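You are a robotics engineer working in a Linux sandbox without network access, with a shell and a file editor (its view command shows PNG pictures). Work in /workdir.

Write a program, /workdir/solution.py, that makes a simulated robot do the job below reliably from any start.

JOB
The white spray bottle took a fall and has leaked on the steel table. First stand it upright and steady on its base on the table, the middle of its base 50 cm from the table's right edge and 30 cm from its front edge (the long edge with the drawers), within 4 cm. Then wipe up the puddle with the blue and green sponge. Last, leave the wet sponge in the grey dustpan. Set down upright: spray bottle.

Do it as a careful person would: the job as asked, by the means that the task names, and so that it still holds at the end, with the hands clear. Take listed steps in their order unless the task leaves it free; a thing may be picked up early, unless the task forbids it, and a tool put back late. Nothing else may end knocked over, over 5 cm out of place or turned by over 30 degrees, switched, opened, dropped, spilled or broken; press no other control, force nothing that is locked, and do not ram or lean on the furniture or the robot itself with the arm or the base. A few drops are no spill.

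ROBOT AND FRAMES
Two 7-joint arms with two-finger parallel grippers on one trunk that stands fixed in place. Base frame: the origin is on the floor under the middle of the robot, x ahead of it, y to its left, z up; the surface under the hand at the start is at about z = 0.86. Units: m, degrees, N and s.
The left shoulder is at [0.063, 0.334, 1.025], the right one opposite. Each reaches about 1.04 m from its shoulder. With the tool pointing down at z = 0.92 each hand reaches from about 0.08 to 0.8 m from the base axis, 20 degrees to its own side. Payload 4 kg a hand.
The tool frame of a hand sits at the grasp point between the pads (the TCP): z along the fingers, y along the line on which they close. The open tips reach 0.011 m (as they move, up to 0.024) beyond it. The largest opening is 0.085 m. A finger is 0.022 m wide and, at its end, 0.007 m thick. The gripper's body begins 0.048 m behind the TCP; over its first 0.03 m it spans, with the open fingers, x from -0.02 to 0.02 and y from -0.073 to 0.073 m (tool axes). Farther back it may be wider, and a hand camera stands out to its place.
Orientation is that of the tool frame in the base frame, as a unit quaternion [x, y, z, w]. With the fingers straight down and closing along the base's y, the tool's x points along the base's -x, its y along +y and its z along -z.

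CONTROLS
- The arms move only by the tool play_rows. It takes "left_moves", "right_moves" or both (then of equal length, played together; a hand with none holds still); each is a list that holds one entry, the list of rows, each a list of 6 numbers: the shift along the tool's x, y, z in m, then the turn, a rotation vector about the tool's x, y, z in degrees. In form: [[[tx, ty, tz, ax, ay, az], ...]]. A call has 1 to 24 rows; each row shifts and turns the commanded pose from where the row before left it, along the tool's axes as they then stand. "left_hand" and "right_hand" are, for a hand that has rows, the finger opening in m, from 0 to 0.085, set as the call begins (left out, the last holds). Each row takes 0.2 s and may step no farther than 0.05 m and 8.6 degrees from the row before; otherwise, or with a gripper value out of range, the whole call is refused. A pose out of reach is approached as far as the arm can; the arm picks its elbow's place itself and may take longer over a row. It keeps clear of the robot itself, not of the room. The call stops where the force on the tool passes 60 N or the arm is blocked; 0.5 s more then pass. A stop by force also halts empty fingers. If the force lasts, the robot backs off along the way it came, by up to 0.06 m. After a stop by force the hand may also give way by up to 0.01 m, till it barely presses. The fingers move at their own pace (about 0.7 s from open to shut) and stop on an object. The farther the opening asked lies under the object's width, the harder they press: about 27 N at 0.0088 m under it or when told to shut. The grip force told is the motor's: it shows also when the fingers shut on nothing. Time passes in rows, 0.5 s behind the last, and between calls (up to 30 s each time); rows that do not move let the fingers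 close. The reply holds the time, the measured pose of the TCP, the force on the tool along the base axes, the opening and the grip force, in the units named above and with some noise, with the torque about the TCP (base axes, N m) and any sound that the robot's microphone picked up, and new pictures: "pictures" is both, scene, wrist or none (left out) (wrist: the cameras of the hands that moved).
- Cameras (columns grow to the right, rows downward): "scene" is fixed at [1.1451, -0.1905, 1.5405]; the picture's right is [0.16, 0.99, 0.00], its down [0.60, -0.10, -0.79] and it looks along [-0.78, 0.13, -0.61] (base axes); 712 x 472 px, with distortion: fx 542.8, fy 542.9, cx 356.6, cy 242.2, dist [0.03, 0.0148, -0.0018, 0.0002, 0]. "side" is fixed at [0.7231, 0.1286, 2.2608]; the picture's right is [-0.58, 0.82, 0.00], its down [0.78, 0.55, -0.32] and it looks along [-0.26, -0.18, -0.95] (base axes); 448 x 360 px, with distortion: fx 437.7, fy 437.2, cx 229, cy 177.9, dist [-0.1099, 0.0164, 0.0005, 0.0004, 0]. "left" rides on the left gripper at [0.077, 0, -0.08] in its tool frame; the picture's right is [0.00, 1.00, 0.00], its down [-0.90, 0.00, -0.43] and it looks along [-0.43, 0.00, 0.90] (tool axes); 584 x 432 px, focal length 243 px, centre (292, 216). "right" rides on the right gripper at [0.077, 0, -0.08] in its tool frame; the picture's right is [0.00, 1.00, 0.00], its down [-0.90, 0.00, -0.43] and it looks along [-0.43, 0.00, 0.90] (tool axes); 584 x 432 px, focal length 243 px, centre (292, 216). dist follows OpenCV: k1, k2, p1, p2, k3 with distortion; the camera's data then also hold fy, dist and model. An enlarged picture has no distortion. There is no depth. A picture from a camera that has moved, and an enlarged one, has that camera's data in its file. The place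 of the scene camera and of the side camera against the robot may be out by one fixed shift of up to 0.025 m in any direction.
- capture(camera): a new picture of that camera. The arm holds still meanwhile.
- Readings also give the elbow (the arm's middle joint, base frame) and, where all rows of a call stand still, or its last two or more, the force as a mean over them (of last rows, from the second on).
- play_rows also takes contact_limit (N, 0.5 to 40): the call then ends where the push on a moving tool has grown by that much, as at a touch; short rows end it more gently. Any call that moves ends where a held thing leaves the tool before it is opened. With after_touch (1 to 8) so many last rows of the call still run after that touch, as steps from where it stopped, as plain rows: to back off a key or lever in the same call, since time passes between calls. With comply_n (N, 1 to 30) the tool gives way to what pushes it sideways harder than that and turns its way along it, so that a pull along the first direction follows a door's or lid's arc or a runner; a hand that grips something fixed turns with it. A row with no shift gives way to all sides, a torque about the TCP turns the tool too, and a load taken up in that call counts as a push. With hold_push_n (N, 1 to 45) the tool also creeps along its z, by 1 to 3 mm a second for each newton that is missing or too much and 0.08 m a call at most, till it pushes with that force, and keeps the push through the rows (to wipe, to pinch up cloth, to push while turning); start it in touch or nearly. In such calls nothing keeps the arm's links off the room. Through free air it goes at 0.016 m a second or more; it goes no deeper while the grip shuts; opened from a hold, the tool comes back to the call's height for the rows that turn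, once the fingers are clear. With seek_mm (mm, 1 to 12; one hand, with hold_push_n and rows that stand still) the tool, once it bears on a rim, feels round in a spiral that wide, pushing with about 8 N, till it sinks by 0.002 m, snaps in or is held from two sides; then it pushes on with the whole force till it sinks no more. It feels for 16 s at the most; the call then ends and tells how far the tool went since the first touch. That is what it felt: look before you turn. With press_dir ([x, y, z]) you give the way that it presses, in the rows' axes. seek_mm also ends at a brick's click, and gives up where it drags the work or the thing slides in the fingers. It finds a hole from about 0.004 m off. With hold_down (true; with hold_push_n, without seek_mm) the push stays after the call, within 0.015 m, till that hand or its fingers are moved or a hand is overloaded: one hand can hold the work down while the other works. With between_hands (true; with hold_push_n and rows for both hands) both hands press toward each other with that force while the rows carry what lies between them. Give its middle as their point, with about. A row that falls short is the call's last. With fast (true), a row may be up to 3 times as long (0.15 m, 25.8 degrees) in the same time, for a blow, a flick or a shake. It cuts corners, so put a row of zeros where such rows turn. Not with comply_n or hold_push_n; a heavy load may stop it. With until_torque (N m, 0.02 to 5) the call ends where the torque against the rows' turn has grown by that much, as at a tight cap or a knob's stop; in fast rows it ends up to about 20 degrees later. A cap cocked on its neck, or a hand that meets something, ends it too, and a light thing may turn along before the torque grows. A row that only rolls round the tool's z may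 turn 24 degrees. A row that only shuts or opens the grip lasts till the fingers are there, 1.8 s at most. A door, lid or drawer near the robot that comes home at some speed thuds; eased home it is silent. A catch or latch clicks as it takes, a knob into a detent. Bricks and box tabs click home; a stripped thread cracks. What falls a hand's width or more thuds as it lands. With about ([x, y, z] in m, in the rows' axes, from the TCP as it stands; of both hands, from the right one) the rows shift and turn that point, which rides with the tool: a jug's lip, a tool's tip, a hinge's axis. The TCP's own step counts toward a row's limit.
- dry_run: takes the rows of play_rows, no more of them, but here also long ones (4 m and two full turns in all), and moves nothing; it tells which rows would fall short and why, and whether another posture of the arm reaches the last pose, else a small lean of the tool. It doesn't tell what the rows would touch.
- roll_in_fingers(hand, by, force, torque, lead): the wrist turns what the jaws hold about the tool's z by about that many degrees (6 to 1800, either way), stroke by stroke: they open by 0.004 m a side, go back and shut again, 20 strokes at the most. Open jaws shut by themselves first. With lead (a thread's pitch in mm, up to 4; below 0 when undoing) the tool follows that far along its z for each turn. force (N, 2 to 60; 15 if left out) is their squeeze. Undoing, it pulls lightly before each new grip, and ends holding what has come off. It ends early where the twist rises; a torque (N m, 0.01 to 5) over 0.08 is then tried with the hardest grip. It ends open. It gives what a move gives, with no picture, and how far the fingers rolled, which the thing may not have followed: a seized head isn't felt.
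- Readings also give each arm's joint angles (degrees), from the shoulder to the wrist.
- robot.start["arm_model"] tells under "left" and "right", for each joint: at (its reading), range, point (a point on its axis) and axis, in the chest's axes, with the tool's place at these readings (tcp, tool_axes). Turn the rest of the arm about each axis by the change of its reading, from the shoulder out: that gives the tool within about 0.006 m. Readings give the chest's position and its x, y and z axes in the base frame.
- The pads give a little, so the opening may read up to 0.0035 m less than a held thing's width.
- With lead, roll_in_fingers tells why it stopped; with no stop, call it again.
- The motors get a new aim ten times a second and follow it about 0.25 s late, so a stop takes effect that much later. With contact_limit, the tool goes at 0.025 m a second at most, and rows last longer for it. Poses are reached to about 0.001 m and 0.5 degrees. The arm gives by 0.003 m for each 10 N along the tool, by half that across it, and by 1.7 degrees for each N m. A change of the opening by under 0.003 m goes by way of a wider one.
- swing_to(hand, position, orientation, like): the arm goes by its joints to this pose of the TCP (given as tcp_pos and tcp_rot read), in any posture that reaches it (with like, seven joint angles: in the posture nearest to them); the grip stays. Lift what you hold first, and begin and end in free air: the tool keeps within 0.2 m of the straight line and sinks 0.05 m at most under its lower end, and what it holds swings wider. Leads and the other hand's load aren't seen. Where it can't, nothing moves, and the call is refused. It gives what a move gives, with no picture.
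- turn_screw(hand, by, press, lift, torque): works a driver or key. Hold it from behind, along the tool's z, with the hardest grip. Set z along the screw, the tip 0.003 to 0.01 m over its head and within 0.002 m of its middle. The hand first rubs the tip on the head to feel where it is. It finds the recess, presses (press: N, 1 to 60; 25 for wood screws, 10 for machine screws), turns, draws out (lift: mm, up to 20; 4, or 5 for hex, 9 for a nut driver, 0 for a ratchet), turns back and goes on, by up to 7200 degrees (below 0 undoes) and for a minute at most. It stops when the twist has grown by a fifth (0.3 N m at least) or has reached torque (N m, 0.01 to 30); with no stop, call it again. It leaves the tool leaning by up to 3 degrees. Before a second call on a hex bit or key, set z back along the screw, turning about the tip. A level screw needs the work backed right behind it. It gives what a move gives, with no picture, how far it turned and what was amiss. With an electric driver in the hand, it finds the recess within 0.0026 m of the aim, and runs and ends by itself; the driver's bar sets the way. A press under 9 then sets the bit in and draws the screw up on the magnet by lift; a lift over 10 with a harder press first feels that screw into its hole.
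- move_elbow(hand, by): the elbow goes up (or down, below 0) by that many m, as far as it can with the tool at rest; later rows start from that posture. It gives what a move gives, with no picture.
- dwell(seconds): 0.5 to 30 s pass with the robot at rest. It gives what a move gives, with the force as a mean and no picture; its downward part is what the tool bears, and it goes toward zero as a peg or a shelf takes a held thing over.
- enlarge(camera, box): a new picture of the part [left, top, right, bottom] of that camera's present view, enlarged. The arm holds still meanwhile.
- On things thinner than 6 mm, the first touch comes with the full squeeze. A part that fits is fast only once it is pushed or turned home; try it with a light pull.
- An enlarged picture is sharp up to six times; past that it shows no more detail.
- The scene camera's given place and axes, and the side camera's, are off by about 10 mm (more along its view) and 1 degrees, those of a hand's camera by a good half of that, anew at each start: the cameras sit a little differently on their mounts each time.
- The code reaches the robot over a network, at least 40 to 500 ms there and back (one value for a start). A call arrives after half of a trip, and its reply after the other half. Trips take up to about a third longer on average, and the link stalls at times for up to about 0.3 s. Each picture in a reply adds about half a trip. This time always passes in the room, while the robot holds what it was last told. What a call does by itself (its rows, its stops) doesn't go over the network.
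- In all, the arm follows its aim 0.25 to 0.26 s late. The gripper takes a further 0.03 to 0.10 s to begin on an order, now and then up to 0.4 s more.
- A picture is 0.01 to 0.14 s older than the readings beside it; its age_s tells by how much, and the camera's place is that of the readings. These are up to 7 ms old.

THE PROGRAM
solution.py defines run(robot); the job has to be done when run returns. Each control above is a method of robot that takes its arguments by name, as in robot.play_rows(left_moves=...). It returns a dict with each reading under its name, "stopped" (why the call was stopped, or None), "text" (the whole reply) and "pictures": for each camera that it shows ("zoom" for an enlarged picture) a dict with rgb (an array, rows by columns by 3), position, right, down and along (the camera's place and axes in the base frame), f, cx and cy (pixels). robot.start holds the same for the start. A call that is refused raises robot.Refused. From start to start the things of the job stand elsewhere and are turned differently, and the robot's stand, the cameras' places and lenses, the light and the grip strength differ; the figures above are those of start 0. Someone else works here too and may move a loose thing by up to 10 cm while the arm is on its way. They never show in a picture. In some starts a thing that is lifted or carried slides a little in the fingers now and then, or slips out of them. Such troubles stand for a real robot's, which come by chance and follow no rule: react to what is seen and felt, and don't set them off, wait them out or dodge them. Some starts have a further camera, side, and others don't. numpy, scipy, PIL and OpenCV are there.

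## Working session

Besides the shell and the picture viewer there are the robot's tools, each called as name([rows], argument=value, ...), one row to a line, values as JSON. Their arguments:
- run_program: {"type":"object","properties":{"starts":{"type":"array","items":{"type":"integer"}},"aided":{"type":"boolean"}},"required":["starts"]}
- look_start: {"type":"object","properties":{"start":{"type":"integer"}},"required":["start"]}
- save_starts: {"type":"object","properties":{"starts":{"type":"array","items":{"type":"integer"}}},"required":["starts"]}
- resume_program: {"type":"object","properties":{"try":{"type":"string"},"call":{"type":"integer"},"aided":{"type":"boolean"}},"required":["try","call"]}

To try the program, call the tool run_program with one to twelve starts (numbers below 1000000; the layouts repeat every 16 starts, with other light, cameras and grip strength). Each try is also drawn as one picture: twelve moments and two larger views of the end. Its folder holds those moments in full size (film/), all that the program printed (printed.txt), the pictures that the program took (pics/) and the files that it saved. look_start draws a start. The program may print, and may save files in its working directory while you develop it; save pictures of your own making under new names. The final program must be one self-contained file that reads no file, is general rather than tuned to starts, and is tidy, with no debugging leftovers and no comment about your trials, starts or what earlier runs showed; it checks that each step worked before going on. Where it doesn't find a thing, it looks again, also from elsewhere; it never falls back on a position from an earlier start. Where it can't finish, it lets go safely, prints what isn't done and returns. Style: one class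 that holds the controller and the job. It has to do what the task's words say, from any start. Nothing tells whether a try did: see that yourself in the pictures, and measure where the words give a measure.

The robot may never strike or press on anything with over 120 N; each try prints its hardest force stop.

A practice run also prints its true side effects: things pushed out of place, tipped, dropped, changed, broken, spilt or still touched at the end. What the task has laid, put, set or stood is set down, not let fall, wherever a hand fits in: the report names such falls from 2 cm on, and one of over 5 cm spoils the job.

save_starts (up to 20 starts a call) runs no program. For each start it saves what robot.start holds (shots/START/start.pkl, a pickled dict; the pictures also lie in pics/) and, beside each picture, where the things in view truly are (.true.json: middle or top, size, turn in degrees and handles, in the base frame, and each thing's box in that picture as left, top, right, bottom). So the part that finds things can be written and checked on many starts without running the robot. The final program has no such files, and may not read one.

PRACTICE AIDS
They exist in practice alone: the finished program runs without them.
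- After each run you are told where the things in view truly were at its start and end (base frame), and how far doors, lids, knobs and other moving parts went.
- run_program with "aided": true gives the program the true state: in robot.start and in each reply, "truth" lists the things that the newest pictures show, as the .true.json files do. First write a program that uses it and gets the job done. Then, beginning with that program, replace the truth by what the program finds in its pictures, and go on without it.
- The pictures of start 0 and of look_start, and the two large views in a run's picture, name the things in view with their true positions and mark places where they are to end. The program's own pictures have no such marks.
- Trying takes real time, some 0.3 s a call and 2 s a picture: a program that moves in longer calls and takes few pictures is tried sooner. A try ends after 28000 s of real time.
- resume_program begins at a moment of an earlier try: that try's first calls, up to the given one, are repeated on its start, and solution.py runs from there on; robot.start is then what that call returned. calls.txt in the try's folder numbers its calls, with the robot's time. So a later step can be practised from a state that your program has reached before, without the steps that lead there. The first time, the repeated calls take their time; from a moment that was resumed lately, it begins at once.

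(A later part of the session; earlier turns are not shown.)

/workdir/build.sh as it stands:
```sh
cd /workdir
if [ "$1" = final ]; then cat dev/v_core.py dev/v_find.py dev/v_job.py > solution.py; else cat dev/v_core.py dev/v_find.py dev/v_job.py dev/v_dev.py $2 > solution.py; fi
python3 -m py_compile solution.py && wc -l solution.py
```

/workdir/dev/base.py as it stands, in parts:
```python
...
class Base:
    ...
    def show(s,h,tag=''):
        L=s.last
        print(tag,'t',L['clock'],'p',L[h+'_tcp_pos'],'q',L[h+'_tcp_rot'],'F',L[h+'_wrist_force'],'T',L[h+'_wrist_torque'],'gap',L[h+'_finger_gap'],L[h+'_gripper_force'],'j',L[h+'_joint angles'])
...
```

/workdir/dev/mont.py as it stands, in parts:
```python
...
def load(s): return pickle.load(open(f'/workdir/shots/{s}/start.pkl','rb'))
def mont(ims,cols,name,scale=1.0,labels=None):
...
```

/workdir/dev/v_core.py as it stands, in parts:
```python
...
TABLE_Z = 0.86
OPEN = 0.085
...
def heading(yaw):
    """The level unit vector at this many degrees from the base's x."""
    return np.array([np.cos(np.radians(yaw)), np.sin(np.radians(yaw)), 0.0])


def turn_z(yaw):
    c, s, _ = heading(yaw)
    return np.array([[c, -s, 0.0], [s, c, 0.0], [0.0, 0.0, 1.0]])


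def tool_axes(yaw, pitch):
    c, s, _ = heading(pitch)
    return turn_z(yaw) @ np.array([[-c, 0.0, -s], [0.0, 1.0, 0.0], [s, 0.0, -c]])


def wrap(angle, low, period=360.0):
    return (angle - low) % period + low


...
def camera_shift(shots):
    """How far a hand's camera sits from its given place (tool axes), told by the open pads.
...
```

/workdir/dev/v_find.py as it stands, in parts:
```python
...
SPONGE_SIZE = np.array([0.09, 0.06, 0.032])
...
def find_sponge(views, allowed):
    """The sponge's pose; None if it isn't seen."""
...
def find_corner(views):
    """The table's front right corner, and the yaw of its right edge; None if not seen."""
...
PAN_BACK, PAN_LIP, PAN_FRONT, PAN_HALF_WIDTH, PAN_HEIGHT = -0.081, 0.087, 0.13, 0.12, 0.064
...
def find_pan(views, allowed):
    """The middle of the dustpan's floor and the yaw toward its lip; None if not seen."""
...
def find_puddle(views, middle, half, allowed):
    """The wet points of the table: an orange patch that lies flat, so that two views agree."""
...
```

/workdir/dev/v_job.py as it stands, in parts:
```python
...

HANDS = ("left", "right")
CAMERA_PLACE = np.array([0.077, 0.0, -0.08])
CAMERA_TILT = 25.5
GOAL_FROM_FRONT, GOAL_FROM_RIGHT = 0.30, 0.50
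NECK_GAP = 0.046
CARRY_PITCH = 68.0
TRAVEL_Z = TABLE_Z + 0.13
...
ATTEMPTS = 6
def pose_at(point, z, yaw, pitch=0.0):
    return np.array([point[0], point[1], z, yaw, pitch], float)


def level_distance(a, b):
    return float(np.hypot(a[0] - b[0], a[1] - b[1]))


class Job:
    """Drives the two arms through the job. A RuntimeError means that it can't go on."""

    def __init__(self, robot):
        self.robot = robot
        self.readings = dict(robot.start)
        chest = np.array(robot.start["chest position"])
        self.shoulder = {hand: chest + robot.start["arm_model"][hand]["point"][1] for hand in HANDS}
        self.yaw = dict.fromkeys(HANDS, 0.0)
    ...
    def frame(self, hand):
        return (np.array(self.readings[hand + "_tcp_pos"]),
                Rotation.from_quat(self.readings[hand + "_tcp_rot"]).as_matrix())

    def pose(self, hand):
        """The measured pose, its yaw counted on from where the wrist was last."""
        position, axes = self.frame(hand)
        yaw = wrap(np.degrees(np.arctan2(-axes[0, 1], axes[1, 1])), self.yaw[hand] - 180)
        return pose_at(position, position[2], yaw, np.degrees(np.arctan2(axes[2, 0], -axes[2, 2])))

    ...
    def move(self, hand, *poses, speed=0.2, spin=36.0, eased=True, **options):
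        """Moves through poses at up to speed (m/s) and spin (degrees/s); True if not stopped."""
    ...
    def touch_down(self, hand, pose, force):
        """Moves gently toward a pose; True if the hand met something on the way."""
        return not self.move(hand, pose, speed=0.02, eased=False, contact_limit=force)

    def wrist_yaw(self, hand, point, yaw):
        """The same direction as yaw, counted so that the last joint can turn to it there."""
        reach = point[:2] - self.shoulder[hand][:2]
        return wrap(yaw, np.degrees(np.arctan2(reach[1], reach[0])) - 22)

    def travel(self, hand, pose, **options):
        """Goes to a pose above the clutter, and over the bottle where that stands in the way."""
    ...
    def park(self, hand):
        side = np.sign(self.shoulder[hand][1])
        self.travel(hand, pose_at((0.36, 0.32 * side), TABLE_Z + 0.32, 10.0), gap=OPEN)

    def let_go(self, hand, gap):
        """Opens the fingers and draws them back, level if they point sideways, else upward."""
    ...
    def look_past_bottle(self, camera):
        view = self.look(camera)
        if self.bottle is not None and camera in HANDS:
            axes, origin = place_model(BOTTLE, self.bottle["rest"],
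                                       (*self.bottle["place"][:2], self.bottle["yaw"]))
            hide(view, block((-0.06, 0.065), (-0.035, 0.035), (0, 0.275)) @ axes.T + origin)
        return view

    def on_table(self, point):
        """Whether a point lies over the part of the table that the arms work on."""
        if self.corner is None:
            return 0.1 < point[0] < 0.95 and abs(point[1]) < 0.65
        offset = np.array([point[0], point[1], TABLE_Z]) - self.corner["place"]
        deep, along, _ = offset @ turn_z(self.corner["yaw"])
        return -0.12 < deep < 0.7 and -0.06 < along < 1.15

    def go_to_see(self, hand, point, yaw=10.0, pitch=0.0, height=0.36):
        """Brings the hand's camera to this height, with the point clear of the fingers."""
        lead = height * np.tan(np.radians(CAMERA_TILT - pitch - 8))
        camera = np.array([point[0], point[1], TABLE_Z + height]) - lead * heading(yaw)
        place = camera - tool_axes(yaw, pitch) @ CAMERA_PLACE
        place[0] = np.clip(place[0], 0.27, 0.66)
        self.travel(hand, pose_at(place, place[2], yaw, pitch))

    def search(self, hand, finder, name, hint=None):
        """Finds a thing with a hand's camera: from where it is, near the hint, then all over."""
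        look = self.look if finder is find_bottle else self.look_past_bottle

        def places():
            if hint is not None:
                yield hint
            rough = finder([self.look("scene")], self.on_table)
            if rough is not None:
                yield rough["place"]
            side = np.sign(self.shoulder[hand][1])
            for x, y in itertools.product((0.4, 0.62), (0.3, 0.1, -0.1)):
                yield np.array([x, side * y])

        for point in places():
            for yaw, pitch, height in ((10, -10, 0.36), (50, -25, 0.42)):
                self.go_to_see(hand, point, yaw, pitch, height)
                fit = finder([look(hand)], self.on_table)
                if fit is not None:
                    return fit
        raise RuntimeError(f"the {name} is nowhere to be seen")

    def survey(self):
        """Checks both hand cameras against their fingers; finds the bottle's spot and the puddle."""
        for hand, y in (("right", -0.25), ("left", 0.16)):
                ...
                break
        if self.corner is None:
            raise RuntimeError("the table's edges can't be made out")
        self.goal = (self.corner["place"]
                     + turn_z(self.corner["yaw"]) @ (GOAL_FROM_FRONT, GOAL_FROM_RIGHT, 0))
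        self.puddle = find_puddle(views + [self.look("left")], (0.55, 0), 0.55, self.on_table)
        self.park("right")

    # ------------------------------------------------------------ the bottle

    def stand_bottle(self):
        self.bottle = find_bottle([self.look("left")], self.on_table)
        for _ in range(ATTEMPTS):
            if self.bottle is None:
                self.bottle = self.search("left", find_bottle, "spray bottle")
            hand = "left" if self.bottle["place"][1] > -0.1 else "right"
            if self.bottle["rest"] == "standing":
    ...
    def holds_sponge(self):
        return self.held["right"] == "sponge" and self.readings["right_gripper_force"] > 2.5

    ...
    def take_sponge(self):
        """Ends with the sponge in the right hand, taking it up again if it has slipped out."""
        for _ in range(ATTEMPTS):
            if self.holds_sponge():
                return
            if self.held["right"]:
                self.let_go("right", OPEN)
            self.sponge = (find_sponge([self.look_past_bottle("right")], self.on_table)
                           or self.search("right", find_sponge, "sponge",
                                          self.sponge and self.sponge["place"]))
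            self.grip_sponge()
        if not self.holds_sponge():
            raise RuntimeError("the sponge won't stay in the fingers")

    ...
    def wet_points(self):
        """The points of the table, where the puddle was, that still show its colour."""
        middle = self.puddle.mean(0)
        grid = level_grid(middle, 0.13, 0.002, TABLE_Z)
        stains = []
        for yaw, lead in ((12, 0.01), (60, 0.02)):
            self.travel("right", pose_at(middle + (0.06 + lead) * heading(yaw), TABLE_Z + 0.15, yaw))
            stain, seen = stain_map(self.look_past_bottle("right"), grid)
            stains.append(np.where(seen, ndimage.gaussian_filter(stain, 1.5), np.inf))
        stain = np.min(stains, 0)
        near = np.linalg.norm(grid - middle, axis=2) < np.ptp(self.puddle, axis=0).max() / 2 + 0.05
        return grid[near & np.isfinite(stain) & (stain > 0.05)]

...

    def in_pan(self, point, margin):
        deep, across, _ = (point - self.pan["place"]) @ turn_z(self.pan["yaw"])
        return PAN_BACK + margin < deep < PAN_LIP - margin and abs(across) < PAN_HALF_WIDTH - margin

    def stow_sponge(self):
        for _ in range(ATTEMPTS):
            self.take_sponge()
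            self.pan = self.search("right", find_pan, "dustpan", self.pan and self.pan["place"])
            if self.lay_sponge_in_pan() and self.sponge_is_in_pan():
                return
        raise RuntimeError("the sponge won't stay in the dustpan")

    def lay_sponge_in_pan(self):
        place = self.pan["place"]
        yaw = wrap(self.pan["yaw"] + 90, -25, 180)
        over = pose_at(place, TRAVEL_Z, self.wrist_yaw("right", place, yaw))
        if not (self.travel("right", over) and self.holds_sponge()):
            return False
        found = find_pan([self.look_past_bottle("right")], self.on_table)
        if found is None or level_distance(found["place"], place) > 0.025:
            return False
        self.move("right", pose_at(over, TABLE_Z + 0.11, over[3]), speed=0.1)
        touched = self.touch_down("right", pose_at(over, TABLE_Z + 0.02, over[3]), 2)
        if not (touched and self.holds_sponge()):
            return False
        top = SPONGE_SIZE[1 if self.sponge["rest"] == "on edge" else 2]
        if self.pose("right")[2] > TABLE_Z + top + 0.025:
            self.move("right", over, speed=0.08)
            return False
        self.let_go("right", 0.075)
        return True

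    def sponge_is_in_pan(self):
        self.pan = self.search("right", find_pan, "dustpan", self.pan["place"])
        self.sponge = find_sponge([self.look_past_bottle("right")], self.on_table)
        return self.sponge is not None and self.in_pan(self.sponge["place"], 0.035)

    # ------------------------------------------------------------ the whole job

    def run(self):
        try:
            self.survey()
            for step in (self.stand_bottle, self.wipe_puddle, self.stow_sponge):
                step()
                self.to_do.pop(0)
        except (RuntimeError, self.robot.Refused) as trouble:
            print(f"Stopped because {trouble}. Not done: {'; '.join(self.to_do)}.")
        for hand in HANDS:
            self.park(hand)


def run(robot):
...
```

View /workdir/runs/007_start0/film.png

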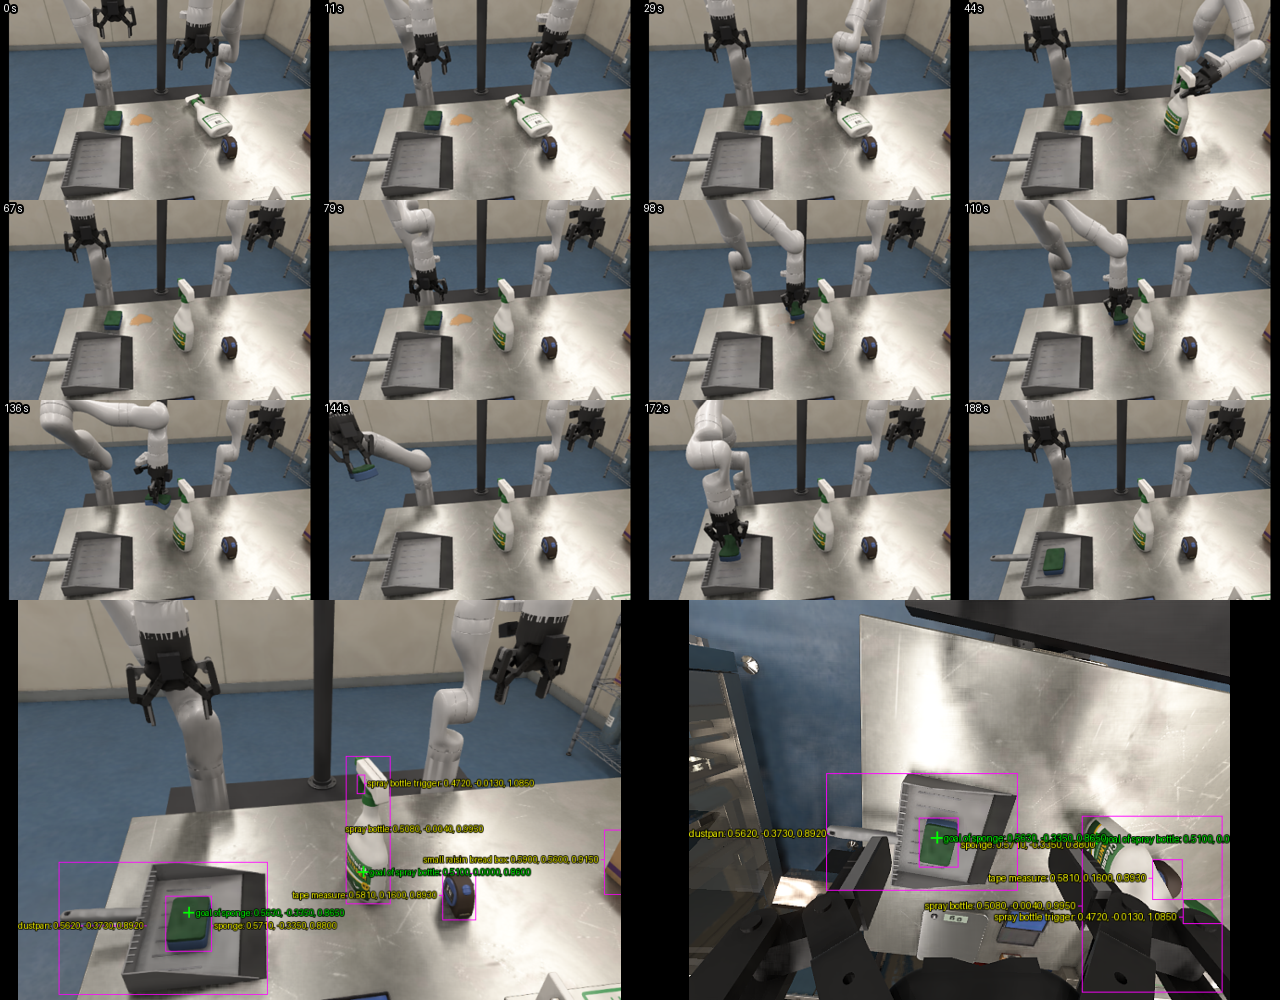

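```bash
cd /workdir; cat dev/mont.py; cat dev/tl.py; cat dev/t_all.py; cat > dev/rs.py <<'EOF'
"""load shots of a run"""
import pickle, sys, glob, numpy as np, cv2
sys.path.insert(0,'/workdir/dev')
from scipy.spatial.transform import Rotation
def lib():
    ns={}
    src=''.join(open('/workdir/dev/'+f).read() for f in ('v_core.py','v_find.py','v_job.py'))
    exec(compile(src,'lib','exec'),ns); return ns
L=lib()
def shots(run):
    d=sorted(glob.glob(f'/workdir/runs/{run}*'))[0]
    S=pickle.load(open(d+'/shots.pkl','rb'))
    for s in S: s['picture']['rgb']=cv2.imdecode(s['picture']['rgb'],1)
    return S
class FakeRobot:
    def __init__(s,shot): s.shot=shot
    def capture(s,camera): return {'pictures':{camera:s.shot['picture']}}
def view(s,past=True):
    J=L['Job'].__new__(L['Job']); J.robot=FakeRobot(s); J.readings=s['readings']; J.shift=s['shift']; J.held=s['held']; J.bottle=s['bottle']
    return (J.look_past_bottle if past else J.look)(s['camera'])
def masked(s,past=True):
    v=view(s,past); im=s['picture']['rgb'].astype(float); im[v['clear']<0.5]=im[v['clear']<0.5]*0.6+np.array([80,0,0]); return im.clip(0,255).astype(np.uint8)
if __name__=='__main__':
    from mont import mont
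    S=shots(sys.argv[1]); idx=[int(a) for a in sys.argv[3].split(',')]
    mont([masked(S[i],len(sys.argv)<6) for i in idx],int(sys.argv[2]),'viz/rs.png',float(sys.argv[4]) if len(sys.argv)>4 else 1,[str(i) for i in idx])
EOF
python3 dev/rs.py 007 3 6,7,22,23,24,26,28,29,19 0.8
```

```text
import pickle,cv2,numpy as np,sys
def load(s): return pickle.load(open(f'/workdir/shots/{s}/start.pkl','rb'))
def mont(ims,cols,name,scale=1.0,labels=None):
    ims=[cv2.resize(i,None,fx=scale,fy=scale,interpolation=cv2.INTER_AREA if scale<1 else cv2.INTER_CUBIC) if scale!=1 else i.copy() for i in ims]
    ims=[np.dstack([i]*3) if i.ndim==2 else i for i in ims]
    h=max(i.shape[0] for i in ims);w=max(i.shape[1] for i in ims)
    rows=(len(ims)+cols-1)//cols
    M=np.zeros((rows*h,cols*w,3),np.uint8)
    for k,i in enumerate(ims):
        i=np.ascontiguousarray(i)
        if labels: cv2.putText(i,str(labels[k]),(5,20),0,0.6,(255,0,0),2)
        M[k//cols*h:k//cols*h+i.shape[0],k%cols*w:k%cols*w+i.shape[1]]=i
    cv2.imwrite(name,M[...,::-1])
if __name__=='__main__':
    for g in range(3):
        S=list(range(g*6,g*6+6))
        mont([load(s)['pictures']['scene']['rgb'] for s in S],2,f'viz/scene{g}.png',1,S)
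import pickle,json,time,sys,numpy as np,cv2
exec(open('/workdir/dev/v_core.py').read()+open('/workdir/dev/v_find.py').read())
from mont import mont,load
np.set_printoptions(precision=3,suppress=True,linewidth=170)
cal=pickle.load(open('/workdir/dev/cal.pkl','rb'))
def sview(s,h,d=None):
    d=d or load(s);p=d['pictures'][h]
    if h in('scene','side'): return make_view(p)
    A=Rotation.from_quat(d[h+'_tcp_rot']).as_matrix(); t=np.array(d[h+'_tcp_pos'])
    v=make_view(p,A@cal[s,h][0])
    for b in gripper_blocks(0.085): hide(v,b@A.T+t)
    return v
def truth(s):
    T={}
    for c in ('scene','left','right','side'):
      for th in json.load(open(f'/workdir/shots/{s%16}/pics/000_{c}.true.json'))['things']: T.setdefault(th['name'],{}).update(th)
    return T
def near(p): return 0.1<p[0]<0.95 and abs(p[1])<0.65
from tl import *
what=sys.argv[1]; S=range(int(sys.argv[2]),int(sys.argv[3])); cams=sys.argv[4].split(',')
E=[]
for s in S:
    T=truth(s); V=[sview(s,c) for c in cams]; t0=time.time()
    if what=='b':
        f=find_bottle(V,near); b=T['spray bottle']; a=b['yaw']+90
        g=np.array(b['centre'])-0.054*heading(a)-0.002*heading(a+90)
        e=None if f is None else [*(turn_z(-a)@(f['place']-g))[:2]*1000,wrap(f['yaw']-a,-180),f['match'][GREEN],f['match'][WHITE],f['match'][BORDER],f['match'][AROUND],f['rest']=='lying']
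    if what=='s':
        f=find_sponge(V,near); b=T['sponge']; k=np.array(b['corners']); d=max([k[0]-k[1],k[1]-k[2]],key=np.linalg.norm); a=np.degrees(np.arctan2(d[1],d[0]))
        e=None if f is None else [*(f['place']-b['centre'])[:2]*1000,wrap(f['yaw']-a,-90,180),f['match'][GREEN],f['score']/(f['seen'][GREEN]+f['seen'][BLUE]),f['rest']=='flat']
    if what=='c':
        f=find_corner(V); b=np.array(T['buffer table']['top'])+[-0.39,-0.71,0]
        e=None if f is None else [*(f['place']-b)[:2]*1000,f['yaw'],f['score']]
    if what=='p':
        f=find_pan(V,near); b=T['dustpan']
        e=None if f is None else [*(f['place']-b['top'])[:2]*1000,wrap(f['yaw']-b['yaw'],-180),f['score'],*f['marks']]
    if what=='w':
        f=find_puddle(V,(0.55,0),0.55,near); b=np.array(T['buffer table']['top'])+[-0.39,-0.71,0]
        e=None if f is None else [*(f.mean(0)-b)[:2]*1000,*np.ptp(f,axis=0)[:2]*1000,len(f)*0.04]
    if e is None: print(s,'NONE',end=' ')
    else: E.append([s,*e,time.time()-t0])
E=np.array(E,float); print(what,cams,len(E));print(' mean',E.mean(0)[1:]);print(' std ',E.std(0)[1:]);print(' min ',E.min(0)[1:]);print(' max ',E.max(0)[1:])
bad=np.hypot(*(E[:,1:3]-np.median(E[:,1:3],0)).T)>8
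if bad.any(): print(E[bad][:8])
```

View /workdir/viz/rs.png

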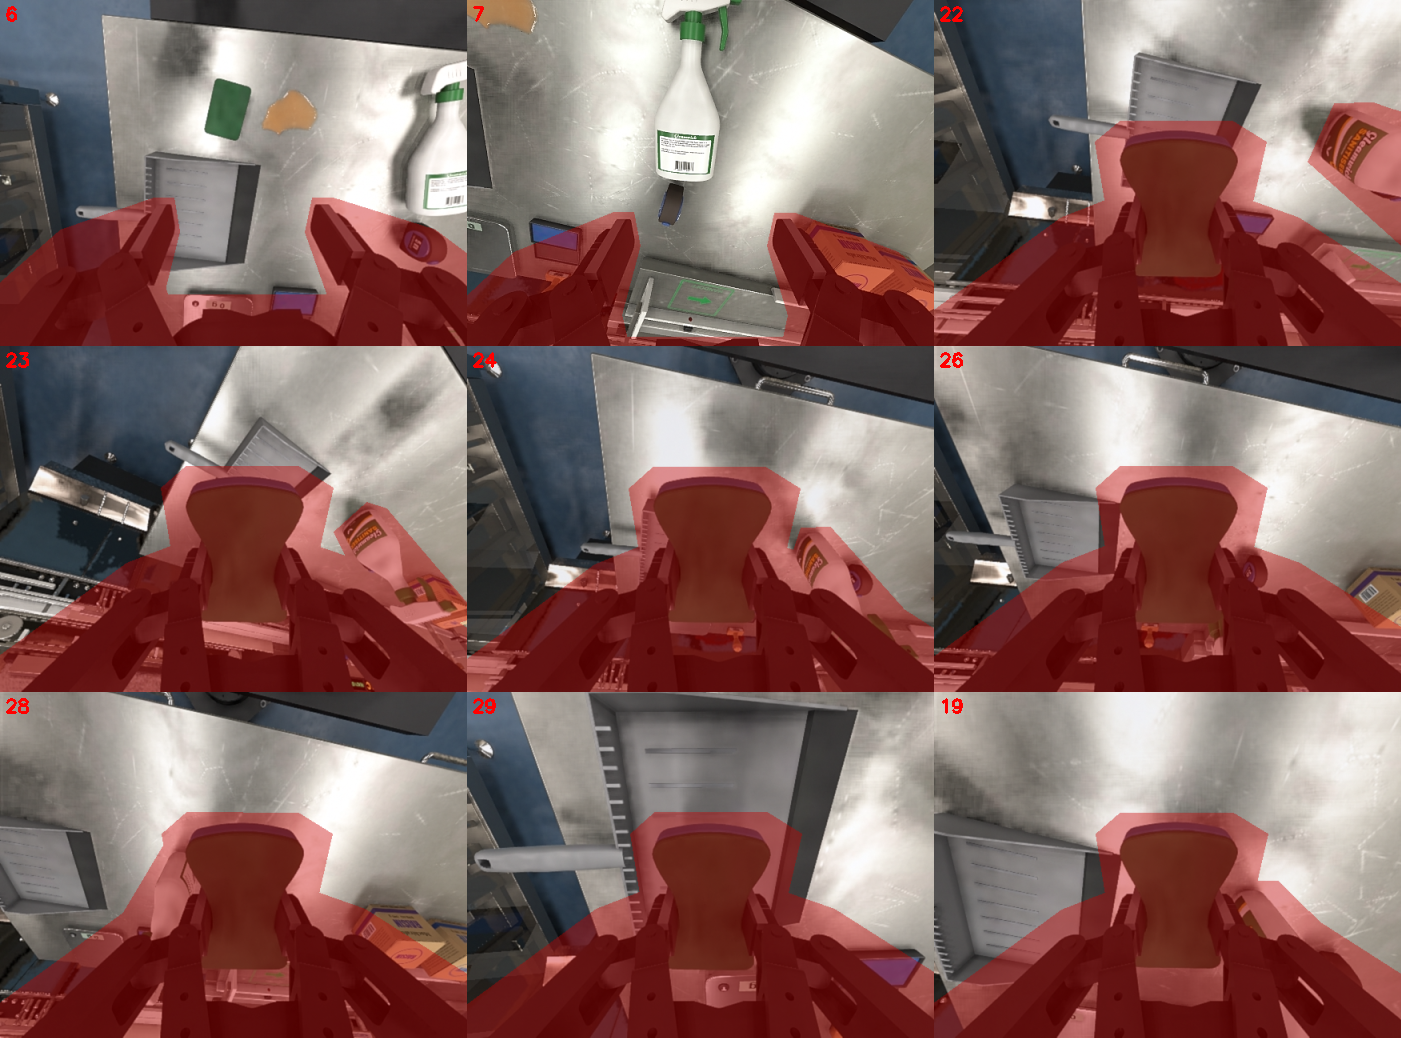

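```bash
cd /workdir; cp dev/v_job.py dev/v_job_old1.py; python3 - <<'EOF'
import re
s=open('dev/v_job.py').read()
a=s.index('    def on_table(self, point):'); b=s.index('    # ------------------------------------------------------------ the bottle')
s=s[:a]+'''    def on_table(self, point):
        """Whether a point lies over the part of the table that the arms work on."""
        deep, along = seen_from(self.corner, point)
        return -0.12 < deep < 0.7 and -0.06 < along < 1.15

    def go_to_see(self, hand, point, yaw=10.0, pitch=0.0, height=0.36):
        """Brings the hand's camera to this height, with the point clear of fingers and load."""
        lead = height * np.tan(np.radians((0 if self.held[hand] else 18) - pitch))
        camera = np.array([point[0], point[1], TABLE_Z + height]) - lead * heading(yaw)
        place = camera - tool_axes(yaw, pitch) @ CAMERA_PLACE
        place[0] = np.clip(place[0], 0.27, 0.66)
        self.travel(hand, pose_at(place, place[2], yaw, pitch))

    def search(self, hand, finder, name, last=None):
        """Finds a thing with a hand's camera: where it was last, where the fixed camera shows
        it, then all over the table."""
        look = self.look if finder is find_bottle else self.look_past_bottle

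        def places():
            if last is not None:
                yield last["place"]
            rough = finder([self.look("scene")], self.on_table)
            if rough is not None:
                yield rough["place"]
            for x, y in itertools.product((0.4, 0.62), (0.3, 0.1, -0.1)):
                yield np.array([x, SIDE[hand] * y])

        for point in places():
            for yaw, pitch, height in ((10, 0, 0.40), (45, -15, 0.42)):
                self.go_to_see(hand, point, yaw, pitch, height)
                fit = finder([look(hand)], self.on_table)
                if fit is not None:
                    return fit
        raise RuntimeError(f"the {name} is nowhere to be seen")

    def calibrate(self, hand):
        """Finds where the hand's camera really sits, from its open fingers over the steel."""
        shots = []
        for x, y, yaw, pitch in ((0.38, 0.2, 5, 0), (0.42, 0.25, 5, 10), (0.40, 0.22, 20, -5)):
            self.move(hand, pose_at((x, SIDE[hand] * y), TABLE_Z + 0.3, yaw, pitch), gap=OPEN)
            shots.append((self.look(hand), *self.frame(hand)))
        self.shift[hand], contrast = camera_shift(shots)
        if contrast < 0.15:
            raise RuntimeError(f"the {hand} camera doesn't show its fingers")

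    def survey(self):
        """Finds the table's corner and with it the bottle's spot; notes where the rest lies.

        The edges count only as seen from above the table, where its sides don't show.
        """
        views = []
        for x, y, pitch in ((0.44, -0.25, 12), (0.46, -0.13, 16), (0.36, -0.33, 10),
                            (0.55, -0.35, 8)):
            self.move("right", pose_at((x, y), TABLE_Z + 0.29, 5, pitch))
            views.append(self.look("right"))
            corner = self.corner or find_corner(views[-1:])
            if corner and min(seen_from(corner, views[-1]["position"])) > 0.01:
                self.corner = corner
            if self.corner and len(views) > 1:
                break
        else:
            raise RuntimeError("the table's edges can't be made out")
        self.goal = self.corner["place"] + turn_z(self.corner["yaw"]) @ SPOT_FROM_CORNER
        self.puddle = find_puddle(views, (0.55, 0), 0.55, self.on_table)
        self.sponge = find_sponge(views, self.on_table)
        self.pan = find_pan(views, self.on_table)
        self.park("right")

'''+s[b:]
s=s.replace('''HANDS = ("left", "right")
CAMERA_PLACE = np.array([0.077, 0.0, -0.08])
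CAMERA_TILT = 25.5
GOAL_FROM_FRONT, GOAL_FROM_RIGHT = 0.30, 0.50
''','''HANDS = ("left", "right")
SIDE = {"left": 1.0, "right": -1.0}
CAMERA_PLACE = np.array([0.077, 0.0, -0.08])
SPOT_FROM_CORNER = np.array([0.30, 0.50, 0.0])
''')
s=s.replace('''class Job:''','''def seen_from(thing, point):
    """How far a point lies from a thing's place: along the thing's yaw, and to the left of it."""
    return ((point[0], point[1], TABLE_Z) - thing["place"]) @ turn_z(thing["yaw"])[:, :2]


class Job:''')
s=s.replace('''        side = np.sign(self.shoulder[hand][1])
        self.travel(hand, pose_at((0.36, 0.32 * side), TABLE_Z + 0.32, 10.0), gap=OPEN)''','''        self.travel(hand, pose_at((0.36, 0.32 * SIDE[hand]), TABLE_Z + 0.32, 10.0))''')
s=s.replace('''                           or self.search("right", find_sponge, "sponge",
                                          self.sponge and self.sponge["place"]))''','''                           or self.search("right", find_sponge, "sponge", self.sponge))''')
s=s.replace('''        for yaw, lead in ((12, 0.01), (60, 0.02)):
            self.travel("right", pose_at(middle + (0.06 + lead) * heading(yaw), TABLE_Z + 0.15, yaw))
''','''        for ahead, aside in ((0.06, -0.01), (0.04, -0.11)):
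            self.travel("right", pose_at(middle + (ahead, aside, 0), TABLE_Z + 0.15, 12))
''')
a=s.index('    def in_pan(self'); b=s.index('    # ------------------------------------------------------------ the whole job')
s=s[:a]+'''    def stow_sponge(self):
        for _ in range(ATTEMPTS):
            self.take_sponge()
            self.pan = self.pan or self.search("right", find_pan, "dustpan")
            if self.lay_sponge_in_pan() and self.sponge_is_in_pan():
                return
        raise RuntimeError("the sponge won't stay in the dustpan")

    def lay_sponge_in_pan(self):
        place = self.pan["place"]
        yaw = self.wrist_yaw("right", place, wrap(self.pan["yaw"] + 90, -25, 180))
        if not (self.travel("right", pose_at(place, TRAVEL_Z, yaw)) and self.holds_sponge()):
            return False
        self.pan = find_pan([self.look_past_bottle("right")], self.on_table)
        if self.pan is None or level_distance(self.pan["place"], place) > 0.02:
            return False
        self.move("right", pose_at(place, TABLE_Z + 0.11, yaw), speed=0.1)
        touched = self.touch_down("right", pose_at(place, TABLE_Z + 0.02, yaw), 3)
        top = SPONGE_SIZE[1 if self.sponge["rest"] == "on edge" else 2]
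        if not (touched and self.holds_sponge() and self.pose("right")[2] < TABLE_Z + top + 0.025):
            return False
        self.let_go("right", 0.075)
        return True

    def sponge_is_in_pan(self):
        self.pan = self.search("right", find_pan, "dustpan", self.pan)
        self.sponge = find_sponge([self.look_past_bottle("right")], self.on_table)
        if self.sponge is None:
            return False
        deep, across = seen_from(self.pan, self.sponge["place"])
        return PAN_BACK + 0.03 < deep < PAN_LIP - 0.035 and abs(across) < PAN_HALF_WIDTH - 0.035

'''+s[b:]
s=s.replace('''        try:
            self.survey()''','''        try:
            for hand in HANDS:
                self.calibrate(hand)
            self.survey()''')
open('dev/v_job.py','w').write(s)
EOF
sh build.sh
cat > dev/sum.py <<'EOF'
import sys,glob,re
for d in sorted(sum((glob.glob(f'/workdir/runs/{a}*') for a in sys.argv[1:]),[])):
    try: T=open(d+'/log.txt').read().split('\n')
    except Exception as e: print(d,e); continue
    ev=[]
    for l in T:
        if l.startswith('>'):
            n=l[2:]
            if n in ('search','find_puddle_again','grip_lying_bottle','grip_standing_bottle','grip_sponge','wipe','lay_sponge_in_pan','set_bottle_down'): ev.append(n.replace('_bottle','').replace('_sponge','S'))
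        elif l.startswith('  = ') and (l.rstrip().endswith('False') or ' None' in l): ev.append('!'+l.split()[1])
        elif 'STOP' in l and 'changed by as much' not in l: ev.append('STOP('+l.split('STOP ')[1][24:60]+')')
    clock=[l.split()[0] for l in T if re.match(r'    \d',l)][-1]
    print(d.split('/')[-1],clock,' '.join(ev),'|',open(d+'/printed.txt').read().strip()[-100:].split('todo')[-1])
EOF
```

```text
1146 solution.py
```

run_program(starts=[1,2,3,4,5,6], aided=true)

```text
start 1: the program ran to its end; ended at 147 s after 77 calls; force stops 0; side effects: none; picture: runs/008_start1/film.png
truly, at the start (base frame, m): spray bottle middle [0.345, 0.3, 0.887], turned -86.0 degrees; buffer table top [0.65, 0.26, 0.86], turned -90.0 degrees; sponge middle [0.313, -0.315, 0.876]; dustpan top [0.62, -0.23, 0.865], turned -90.0 degrees; spray bottle trigger middle [0.253, 0.33, 0.885], turned to -0.0 degrees (shut 0.0, open 20.0); dustpan middle [0.62, -0.192, 0.892], turned -90.0 degrees; tape measure middle [0.571, 0.3, 0.893], turned 1.0 degrees; supply drawer middle [0.425, -0.09, 0.743], slid to 0.0 (shut 0.0, open 0.36)
truly, at the end (base frame, m): spray bottle middle [0.558, 0.049, 0.995], turned 18.0 degrees; buffer table top [0.65, 0.26, 0.86], turned -90.0 degrees; sponge middle [0.621, -0.232, 0.88]; dustpan top [0.62, -0.23, 0.865], turned -90.0 degrees; spray bottle trigger middle [0.523, 0.038, 1.085], turned to -0.0 degrees (shut 0.0, open 20.0); tape measure middle [0.571, 0.3, 0.893], turned 1.0 degrees; dustpan middle [0.62, -0.192, 0.892], turned -90.0 degrees
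truly, parts that move: spray bottle trigger turns from 0 (shut) to 20 (open) degrees: -0 at the start, -0 to -0 on the way, -0 at the end; supply drawer slides from 0 (shut) to 360 (open) mm: 0 at the start, 0 to 0 on the way, 0 at the end; kitchen scale tare button slides from 0 (shut) to 2 (open) mm: -0 at the start, -0 to -0 on the way, -0 at the end; tool drawer slides from 0 (shut) to 360 (open) mm: 0 at the start, 0 to 0 on the way, 0 at the end; feed pusher slides from 0 (shut) to 1280 (open) mm: 0 at the start, 0 to 0 on the way, 0 at the end
goal [0.561 0.052 0.86 ] bottle <standing [0.561 0.049] 107.6 sc 2078.43 {1: -0.0, todo []

start 2: the program ran to its end; ended at 155 s after 76 calls; force stops 0; side effects: none; picture: runs/008_start2/film.png
truly, at the start (base frame, m): spray bottle middle [0.42, 0.202, 0.888], turned -75.0 degrees; buffer table top [0.65, 0.26, 0.86], turned -90.0 degrees; sponge middle [0.407, -0.257, 0.876]; dustpan top [0.621, -0.326, 0.865], turned -94.0 degrees; spray bottle trigger middle [0.323, 0.215, 0.888], turned to -0.0 degrees (shut 0.0, open 20.0); dustpan middle [0.624, -0.288, 0.892], turned -94.0 degrees; tape measure middle [0.631, 0.23, 0.893], turned 1.0 degrees
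truly, at the end (base frame, m): spray bottle middle [0.556, 0.034, 0.995], turned 12.0 degrees; buffer table top [0.65, 0.26, 0.86], turned -90.0 degrees; sponge middle [0.618, -0.329, 0.88]; dustpan top [0.621, -0.326, 0.865], turned -94.0 degrees; spray bottle trigger middle [0.521, 0.026, 1.085], turned to -0.0 degrees (shut 0.0, open 20.0); dustpan middle [0.624, -0.288, 0.892], turned -94.0 degrees; tape measure middle [0.631, 0.23, 0.893], turned 1.0 degrees
truly, parts that move: spray bottle trigger turns from 0 (shut) to 20 (open) degrees: -0 at the start, -0 to -0 on the way, -0 at the end; supply drawer slides from 0 (shut) to 360 (open) mm: 0 at the start, 0 to 0 on the way, 0 at the end; kitchen scale tare button slides from 0 (shut) to 2 (open) mm: -0 at the start, -0 to -0 on the way, -0 at the end; feed pusher slides from 0 (shut) to 1280 (open) mm: 0 at the start, 0 to 0 on the way, 0 at the end
goal [0.56  0.051 0.86 ] bottle <standing [0.557 0.033] 100.5 sc 2072.50 {1: -0.0, todo []

start 3: the program ran to its end; ended at 174 s after 90 calls; force stops 0; side effects: none; picture: runs/008_start3/film.png
truly, at the start (base frame, m): spray bottle middle [0.337, 0.274, 0.887], turned -75.0 degrees; buffer table top [0.6, 0.26, 0.86], turned -90.0 degrees; sponge middle [0.327, -0.207, 0.876]; dustpan top [0.581, -0.233, 0.865], turned 83.0 degrees; spray bottle trigger middle [0.241, 0.286, 0.885], turned to -0.0 degrees (shut 0.0, open 20.0); tape measure middle [0.549, 0.3, 0.893], turned 1.0 degrees; dustpan middle [0.576, -0.271, 0.892], turned 83.0 degrees
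truly, at the end (base frame, m): spray bottle middle [0.505, 0.043, 0.995], turned 17.0 degrees; buffer table top [0.6, 0.26, 0.86], turned -90.0 degrees; sponge middle [0.581, -0.233, 0.88]; dustpan top [0.581, -0.233, 0.865], turned 83.0 degrees; spray bottle trigger middle [0.47, 0.032, 1.085], turned to -0.0 degrees (shut 0.0, open 20.0); tape measure middle [0.549, 0.3, 0.893], turned 1.0 degrees; dustpan middle [0.576, -0.271, 0.892], turned 83.0 degrees
truly, parts that move: spray bottle trigger turns from 0 (shut) to 20 (open) degrees: -0 at the start, -0 to -0 on the way, -0 at the end; supply drawer slides from 0 (shut) to 360 (open) mm: 0 at the start, 0 to 0 on the way, 0 at the end; kitchen scale tare button slides from 0 (shut) to 2 (open) mm: -0 at the start, -0 to -0 on the way, -0 at the end; tool drawer slides from 0 (shut) to 360 (open) mm: 0 at the start, 0 to 0 on the way, 0 at the end; feed pusher slides from 0 (shut) to 1280 (open) mm: 0 at the start, 0 to 0 on the way, 0 at the end
goal [0.506 0.051 0.86 ] bottle <standing [0.506 0.044] 103.0 sc 2648.19 {1: -0.0, todo []

start 4: the program ran to its end; ended at 151 s after 76 calls; force stops 0; side effects: none; picture: runs/008_start4/film.png
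truly, at the start (base frame, m): spray bottle middle [0.42, 0.238, 0.888], turned -75.0 degrees; buffer table top [0.65, 0.31, 0.86], turned -90.0 degrees; sponge middle [0.368, -0.241, 0.876]; dustpan top [0.68, -0.264, 0.865], turned -90.0 degrees; spray bottle trigger middle [0.323, 0.251, 0.888], turned to -0.0 degrees (shut 0.0, open 20.0); tape measure middle [0.631, 0.266, 0.893], turned 1.0 degrees
truly, at the end (base frame, m): spray bottle middle [0.557, 0.096, 0.995], turned 12.0 degrees; buffer table top [0.65, 0.31, 0.86], turned -90.0 degrees; sponge middle [0.681, -0.266, 0.88]; dustpan top [0.68, -0.264, 0.865], turned -90.0 degrees; spray bottle trigger middle [0.522, 0.088, 1.085], turned to -0.0 degrees (shut 0.0, open 20.0); tape measure middle [0.631, 0.266, 0.893], turned 1.0 degrees; dustpan middle [0.68, -0.226, 0.892], turned -90.0 degrees
truly, parts that move: spray bottle trigger turns from 0 (shut) to 20 (open) degrees: -0 at the start, -0 to -0 on the way, -0 at the end; supply drawer slides from 0 (shut) to 360 (open) mm: 0 at the start, 0 to 0 on the way, 0 at the end; feed pusher slides from 0 (shut) to 1280 (open) mm: 0 at the start, 0 to 0 on the way, 0 at the end; kitchen scale tare button slides from 0 (shut) to 2 (open) mm: -0 at the start, -0 to -0 on the way, -0 at the end
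goal [0.561 0.101 0.86 ] bottle <standing [0.561 0.095] 101.5 sc 2333.78 {1: -0.0, todo []

start 5: the program ran to its end; ended at 155 s after 91 calls; force stops 0; side effects: sponge was laid on the spill, not wiped over it; picture: runs/008_start5/film.png
truly, at the start (base frame, m): spray bottle middle [0.42, 0.156, 0.888], turned -75.0 degrees; buffer table top [0.65, 0.21, 0.86], turned -90.0 degrees; sponge middle [0.442, -0.273, 0.876]; dustpan top [0.68, -0.346, 0.865], turned -90.0 degrees; spray bottle trigger middle [0.323, 0.169, 0.888], turned to -0.0 degrees (shut 0.0, open 20.0); tape measure middle [0.631, 0.184, 0.893], turned 1.0 degrees; dustpan middle [0.68, -0.308, 0.892], turned -90.0 degrees
truly, at the end (base frame, m): spray bottle middle [0.562, -0.013, 0.995], turned 13.0 degrees; buffer table top [0.65, 0.21, 0.86], turned -90.0 degrees; sponge middle [0.442, -0.273, 0.876]; dustpan top [0.68, -0.346, 0.865], turned -90.0 degrees; spray bottle trigger middle [0.526, -0.021, 1.085], turned to -0.0 degrees (shut 0.0, open 20.0); tape measure middle [0.631, 0.184, 0.893], turned 1.0 degrees; dustpan middle [0.68, -0.308, 0.892], turned -90.0 degrees
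truly, parts that move: spray bottle trigger turns from 0 (shut) to 20 (open) degrees: -0 at the start, -0 to -0 on the way, -0 at the end; supply drawer slides from 0 (shut) to 360 (open) mm: 0 at the start, 0 to 0 on the way, 0 at the end; kitchen scale tare button slides from 0 (shut) to 2 (open) mm: -0 at the start, -0 to -0 on the way, -0 at the end; feed pusher slides from 0 (shut) to 1280 (open) mm: 0 at the start, 0 to 0 on the way, 0 at the end
Stopped because the sponge won't stay in the fingers. Not done: wipe up the puddle; leave the sponge in the dustpan.
goal [ 0.562 -0.001  0.86 ] bottle <standing [ 0.567 -0.014] 104.0 sc 2506.46 {1: -0. todo ['wipe up the puddle', 'leave the sponge in the dustpan']

start 6: the program ran to its end; ended at 112 s after 92 calls; force stops 0; side effects: sponge was laid on the spill, not wiped over it; picture: runs/008_start6/film.png
truly, at the start (base frame, m): spray bottle middle [0.391, 0.221, 0.888], turned -75.0 degrees; buffer table top [0.65, 0.21, 0.86], turned -90.0 degrees; sponge middle [0.431, -0.297, 0.876]; dustpan top [0.65, -0.28, 0.865], turned -90.0 degrees; spray bottle trigger middle [0.294, 0.233, 0.888], turned to -0.0 degrees (shut 0.0, open 20.0); dustpan middle [0.65, -0.242, 0.892], turned -90.0 degrees; tape measure middle [0.601, 0.25, 0.893], turned 1.0 degrees; supply drawer middle [0.425, -0.14, 0.743], slid to 0.0 (shut 0.0, open 0.36)
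truly, at the end (base frame, m): spray bottle middle [0.56, 0.003, 0.995], turned 13.0 degrees; buffer table top [0.65, 0.21, 0.86], turned -90.0 degrees; sponge middle [0.431, -0.297, 0.876]; dustpan top [0.65, -0.28, 0.865], turned -90.0 degrees; spray bottle trigger middle [0.524, -0.005, 1.085], turned to -0.0 degrees (shut 0.0, open 20.0); tape measure middle [0.601, 0.25, 0.893], turned 1.0 degrees; dustpan middle [0.65, -0.242, 0.892], turned -90.0 degrees
truly, parts that move: spray bottle trigger turns from 0 (shut) to 20 (open) degrees: -0 at the start, -0 to -0 on the way, -0 at the end; supply drawer slides from 0 (shut) to 360 (open) mm: 0 at the start, 0 to 0 on the way, 0 at the end; tool drawer slides from 0 (shut) to 360 (open) mm: 0 at the start, 0 to 0 on the way, 0 at the end; kitchen scale tare button slides from 0 (shut) to 2 (open) mm: -0 at the start, -0 to -0 on the way, -0 at the end; feed pusher slides from 0 (shut) to 1280 (open) mm: 0 at the start, 0 to 0 on the way, 0 at the end
Stopped because the sponge won't stay in the fingers. Not done: wipe up the puddle; leave the sponge in the dustpan.
goal [0.562 0.002 0.86 ] bottle <standing [0.562 0.004] 100.1 sc 2297.22 {1: -0.0, todo ['wipe up the puddle', 'leave the sponge in the dustpan']
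```

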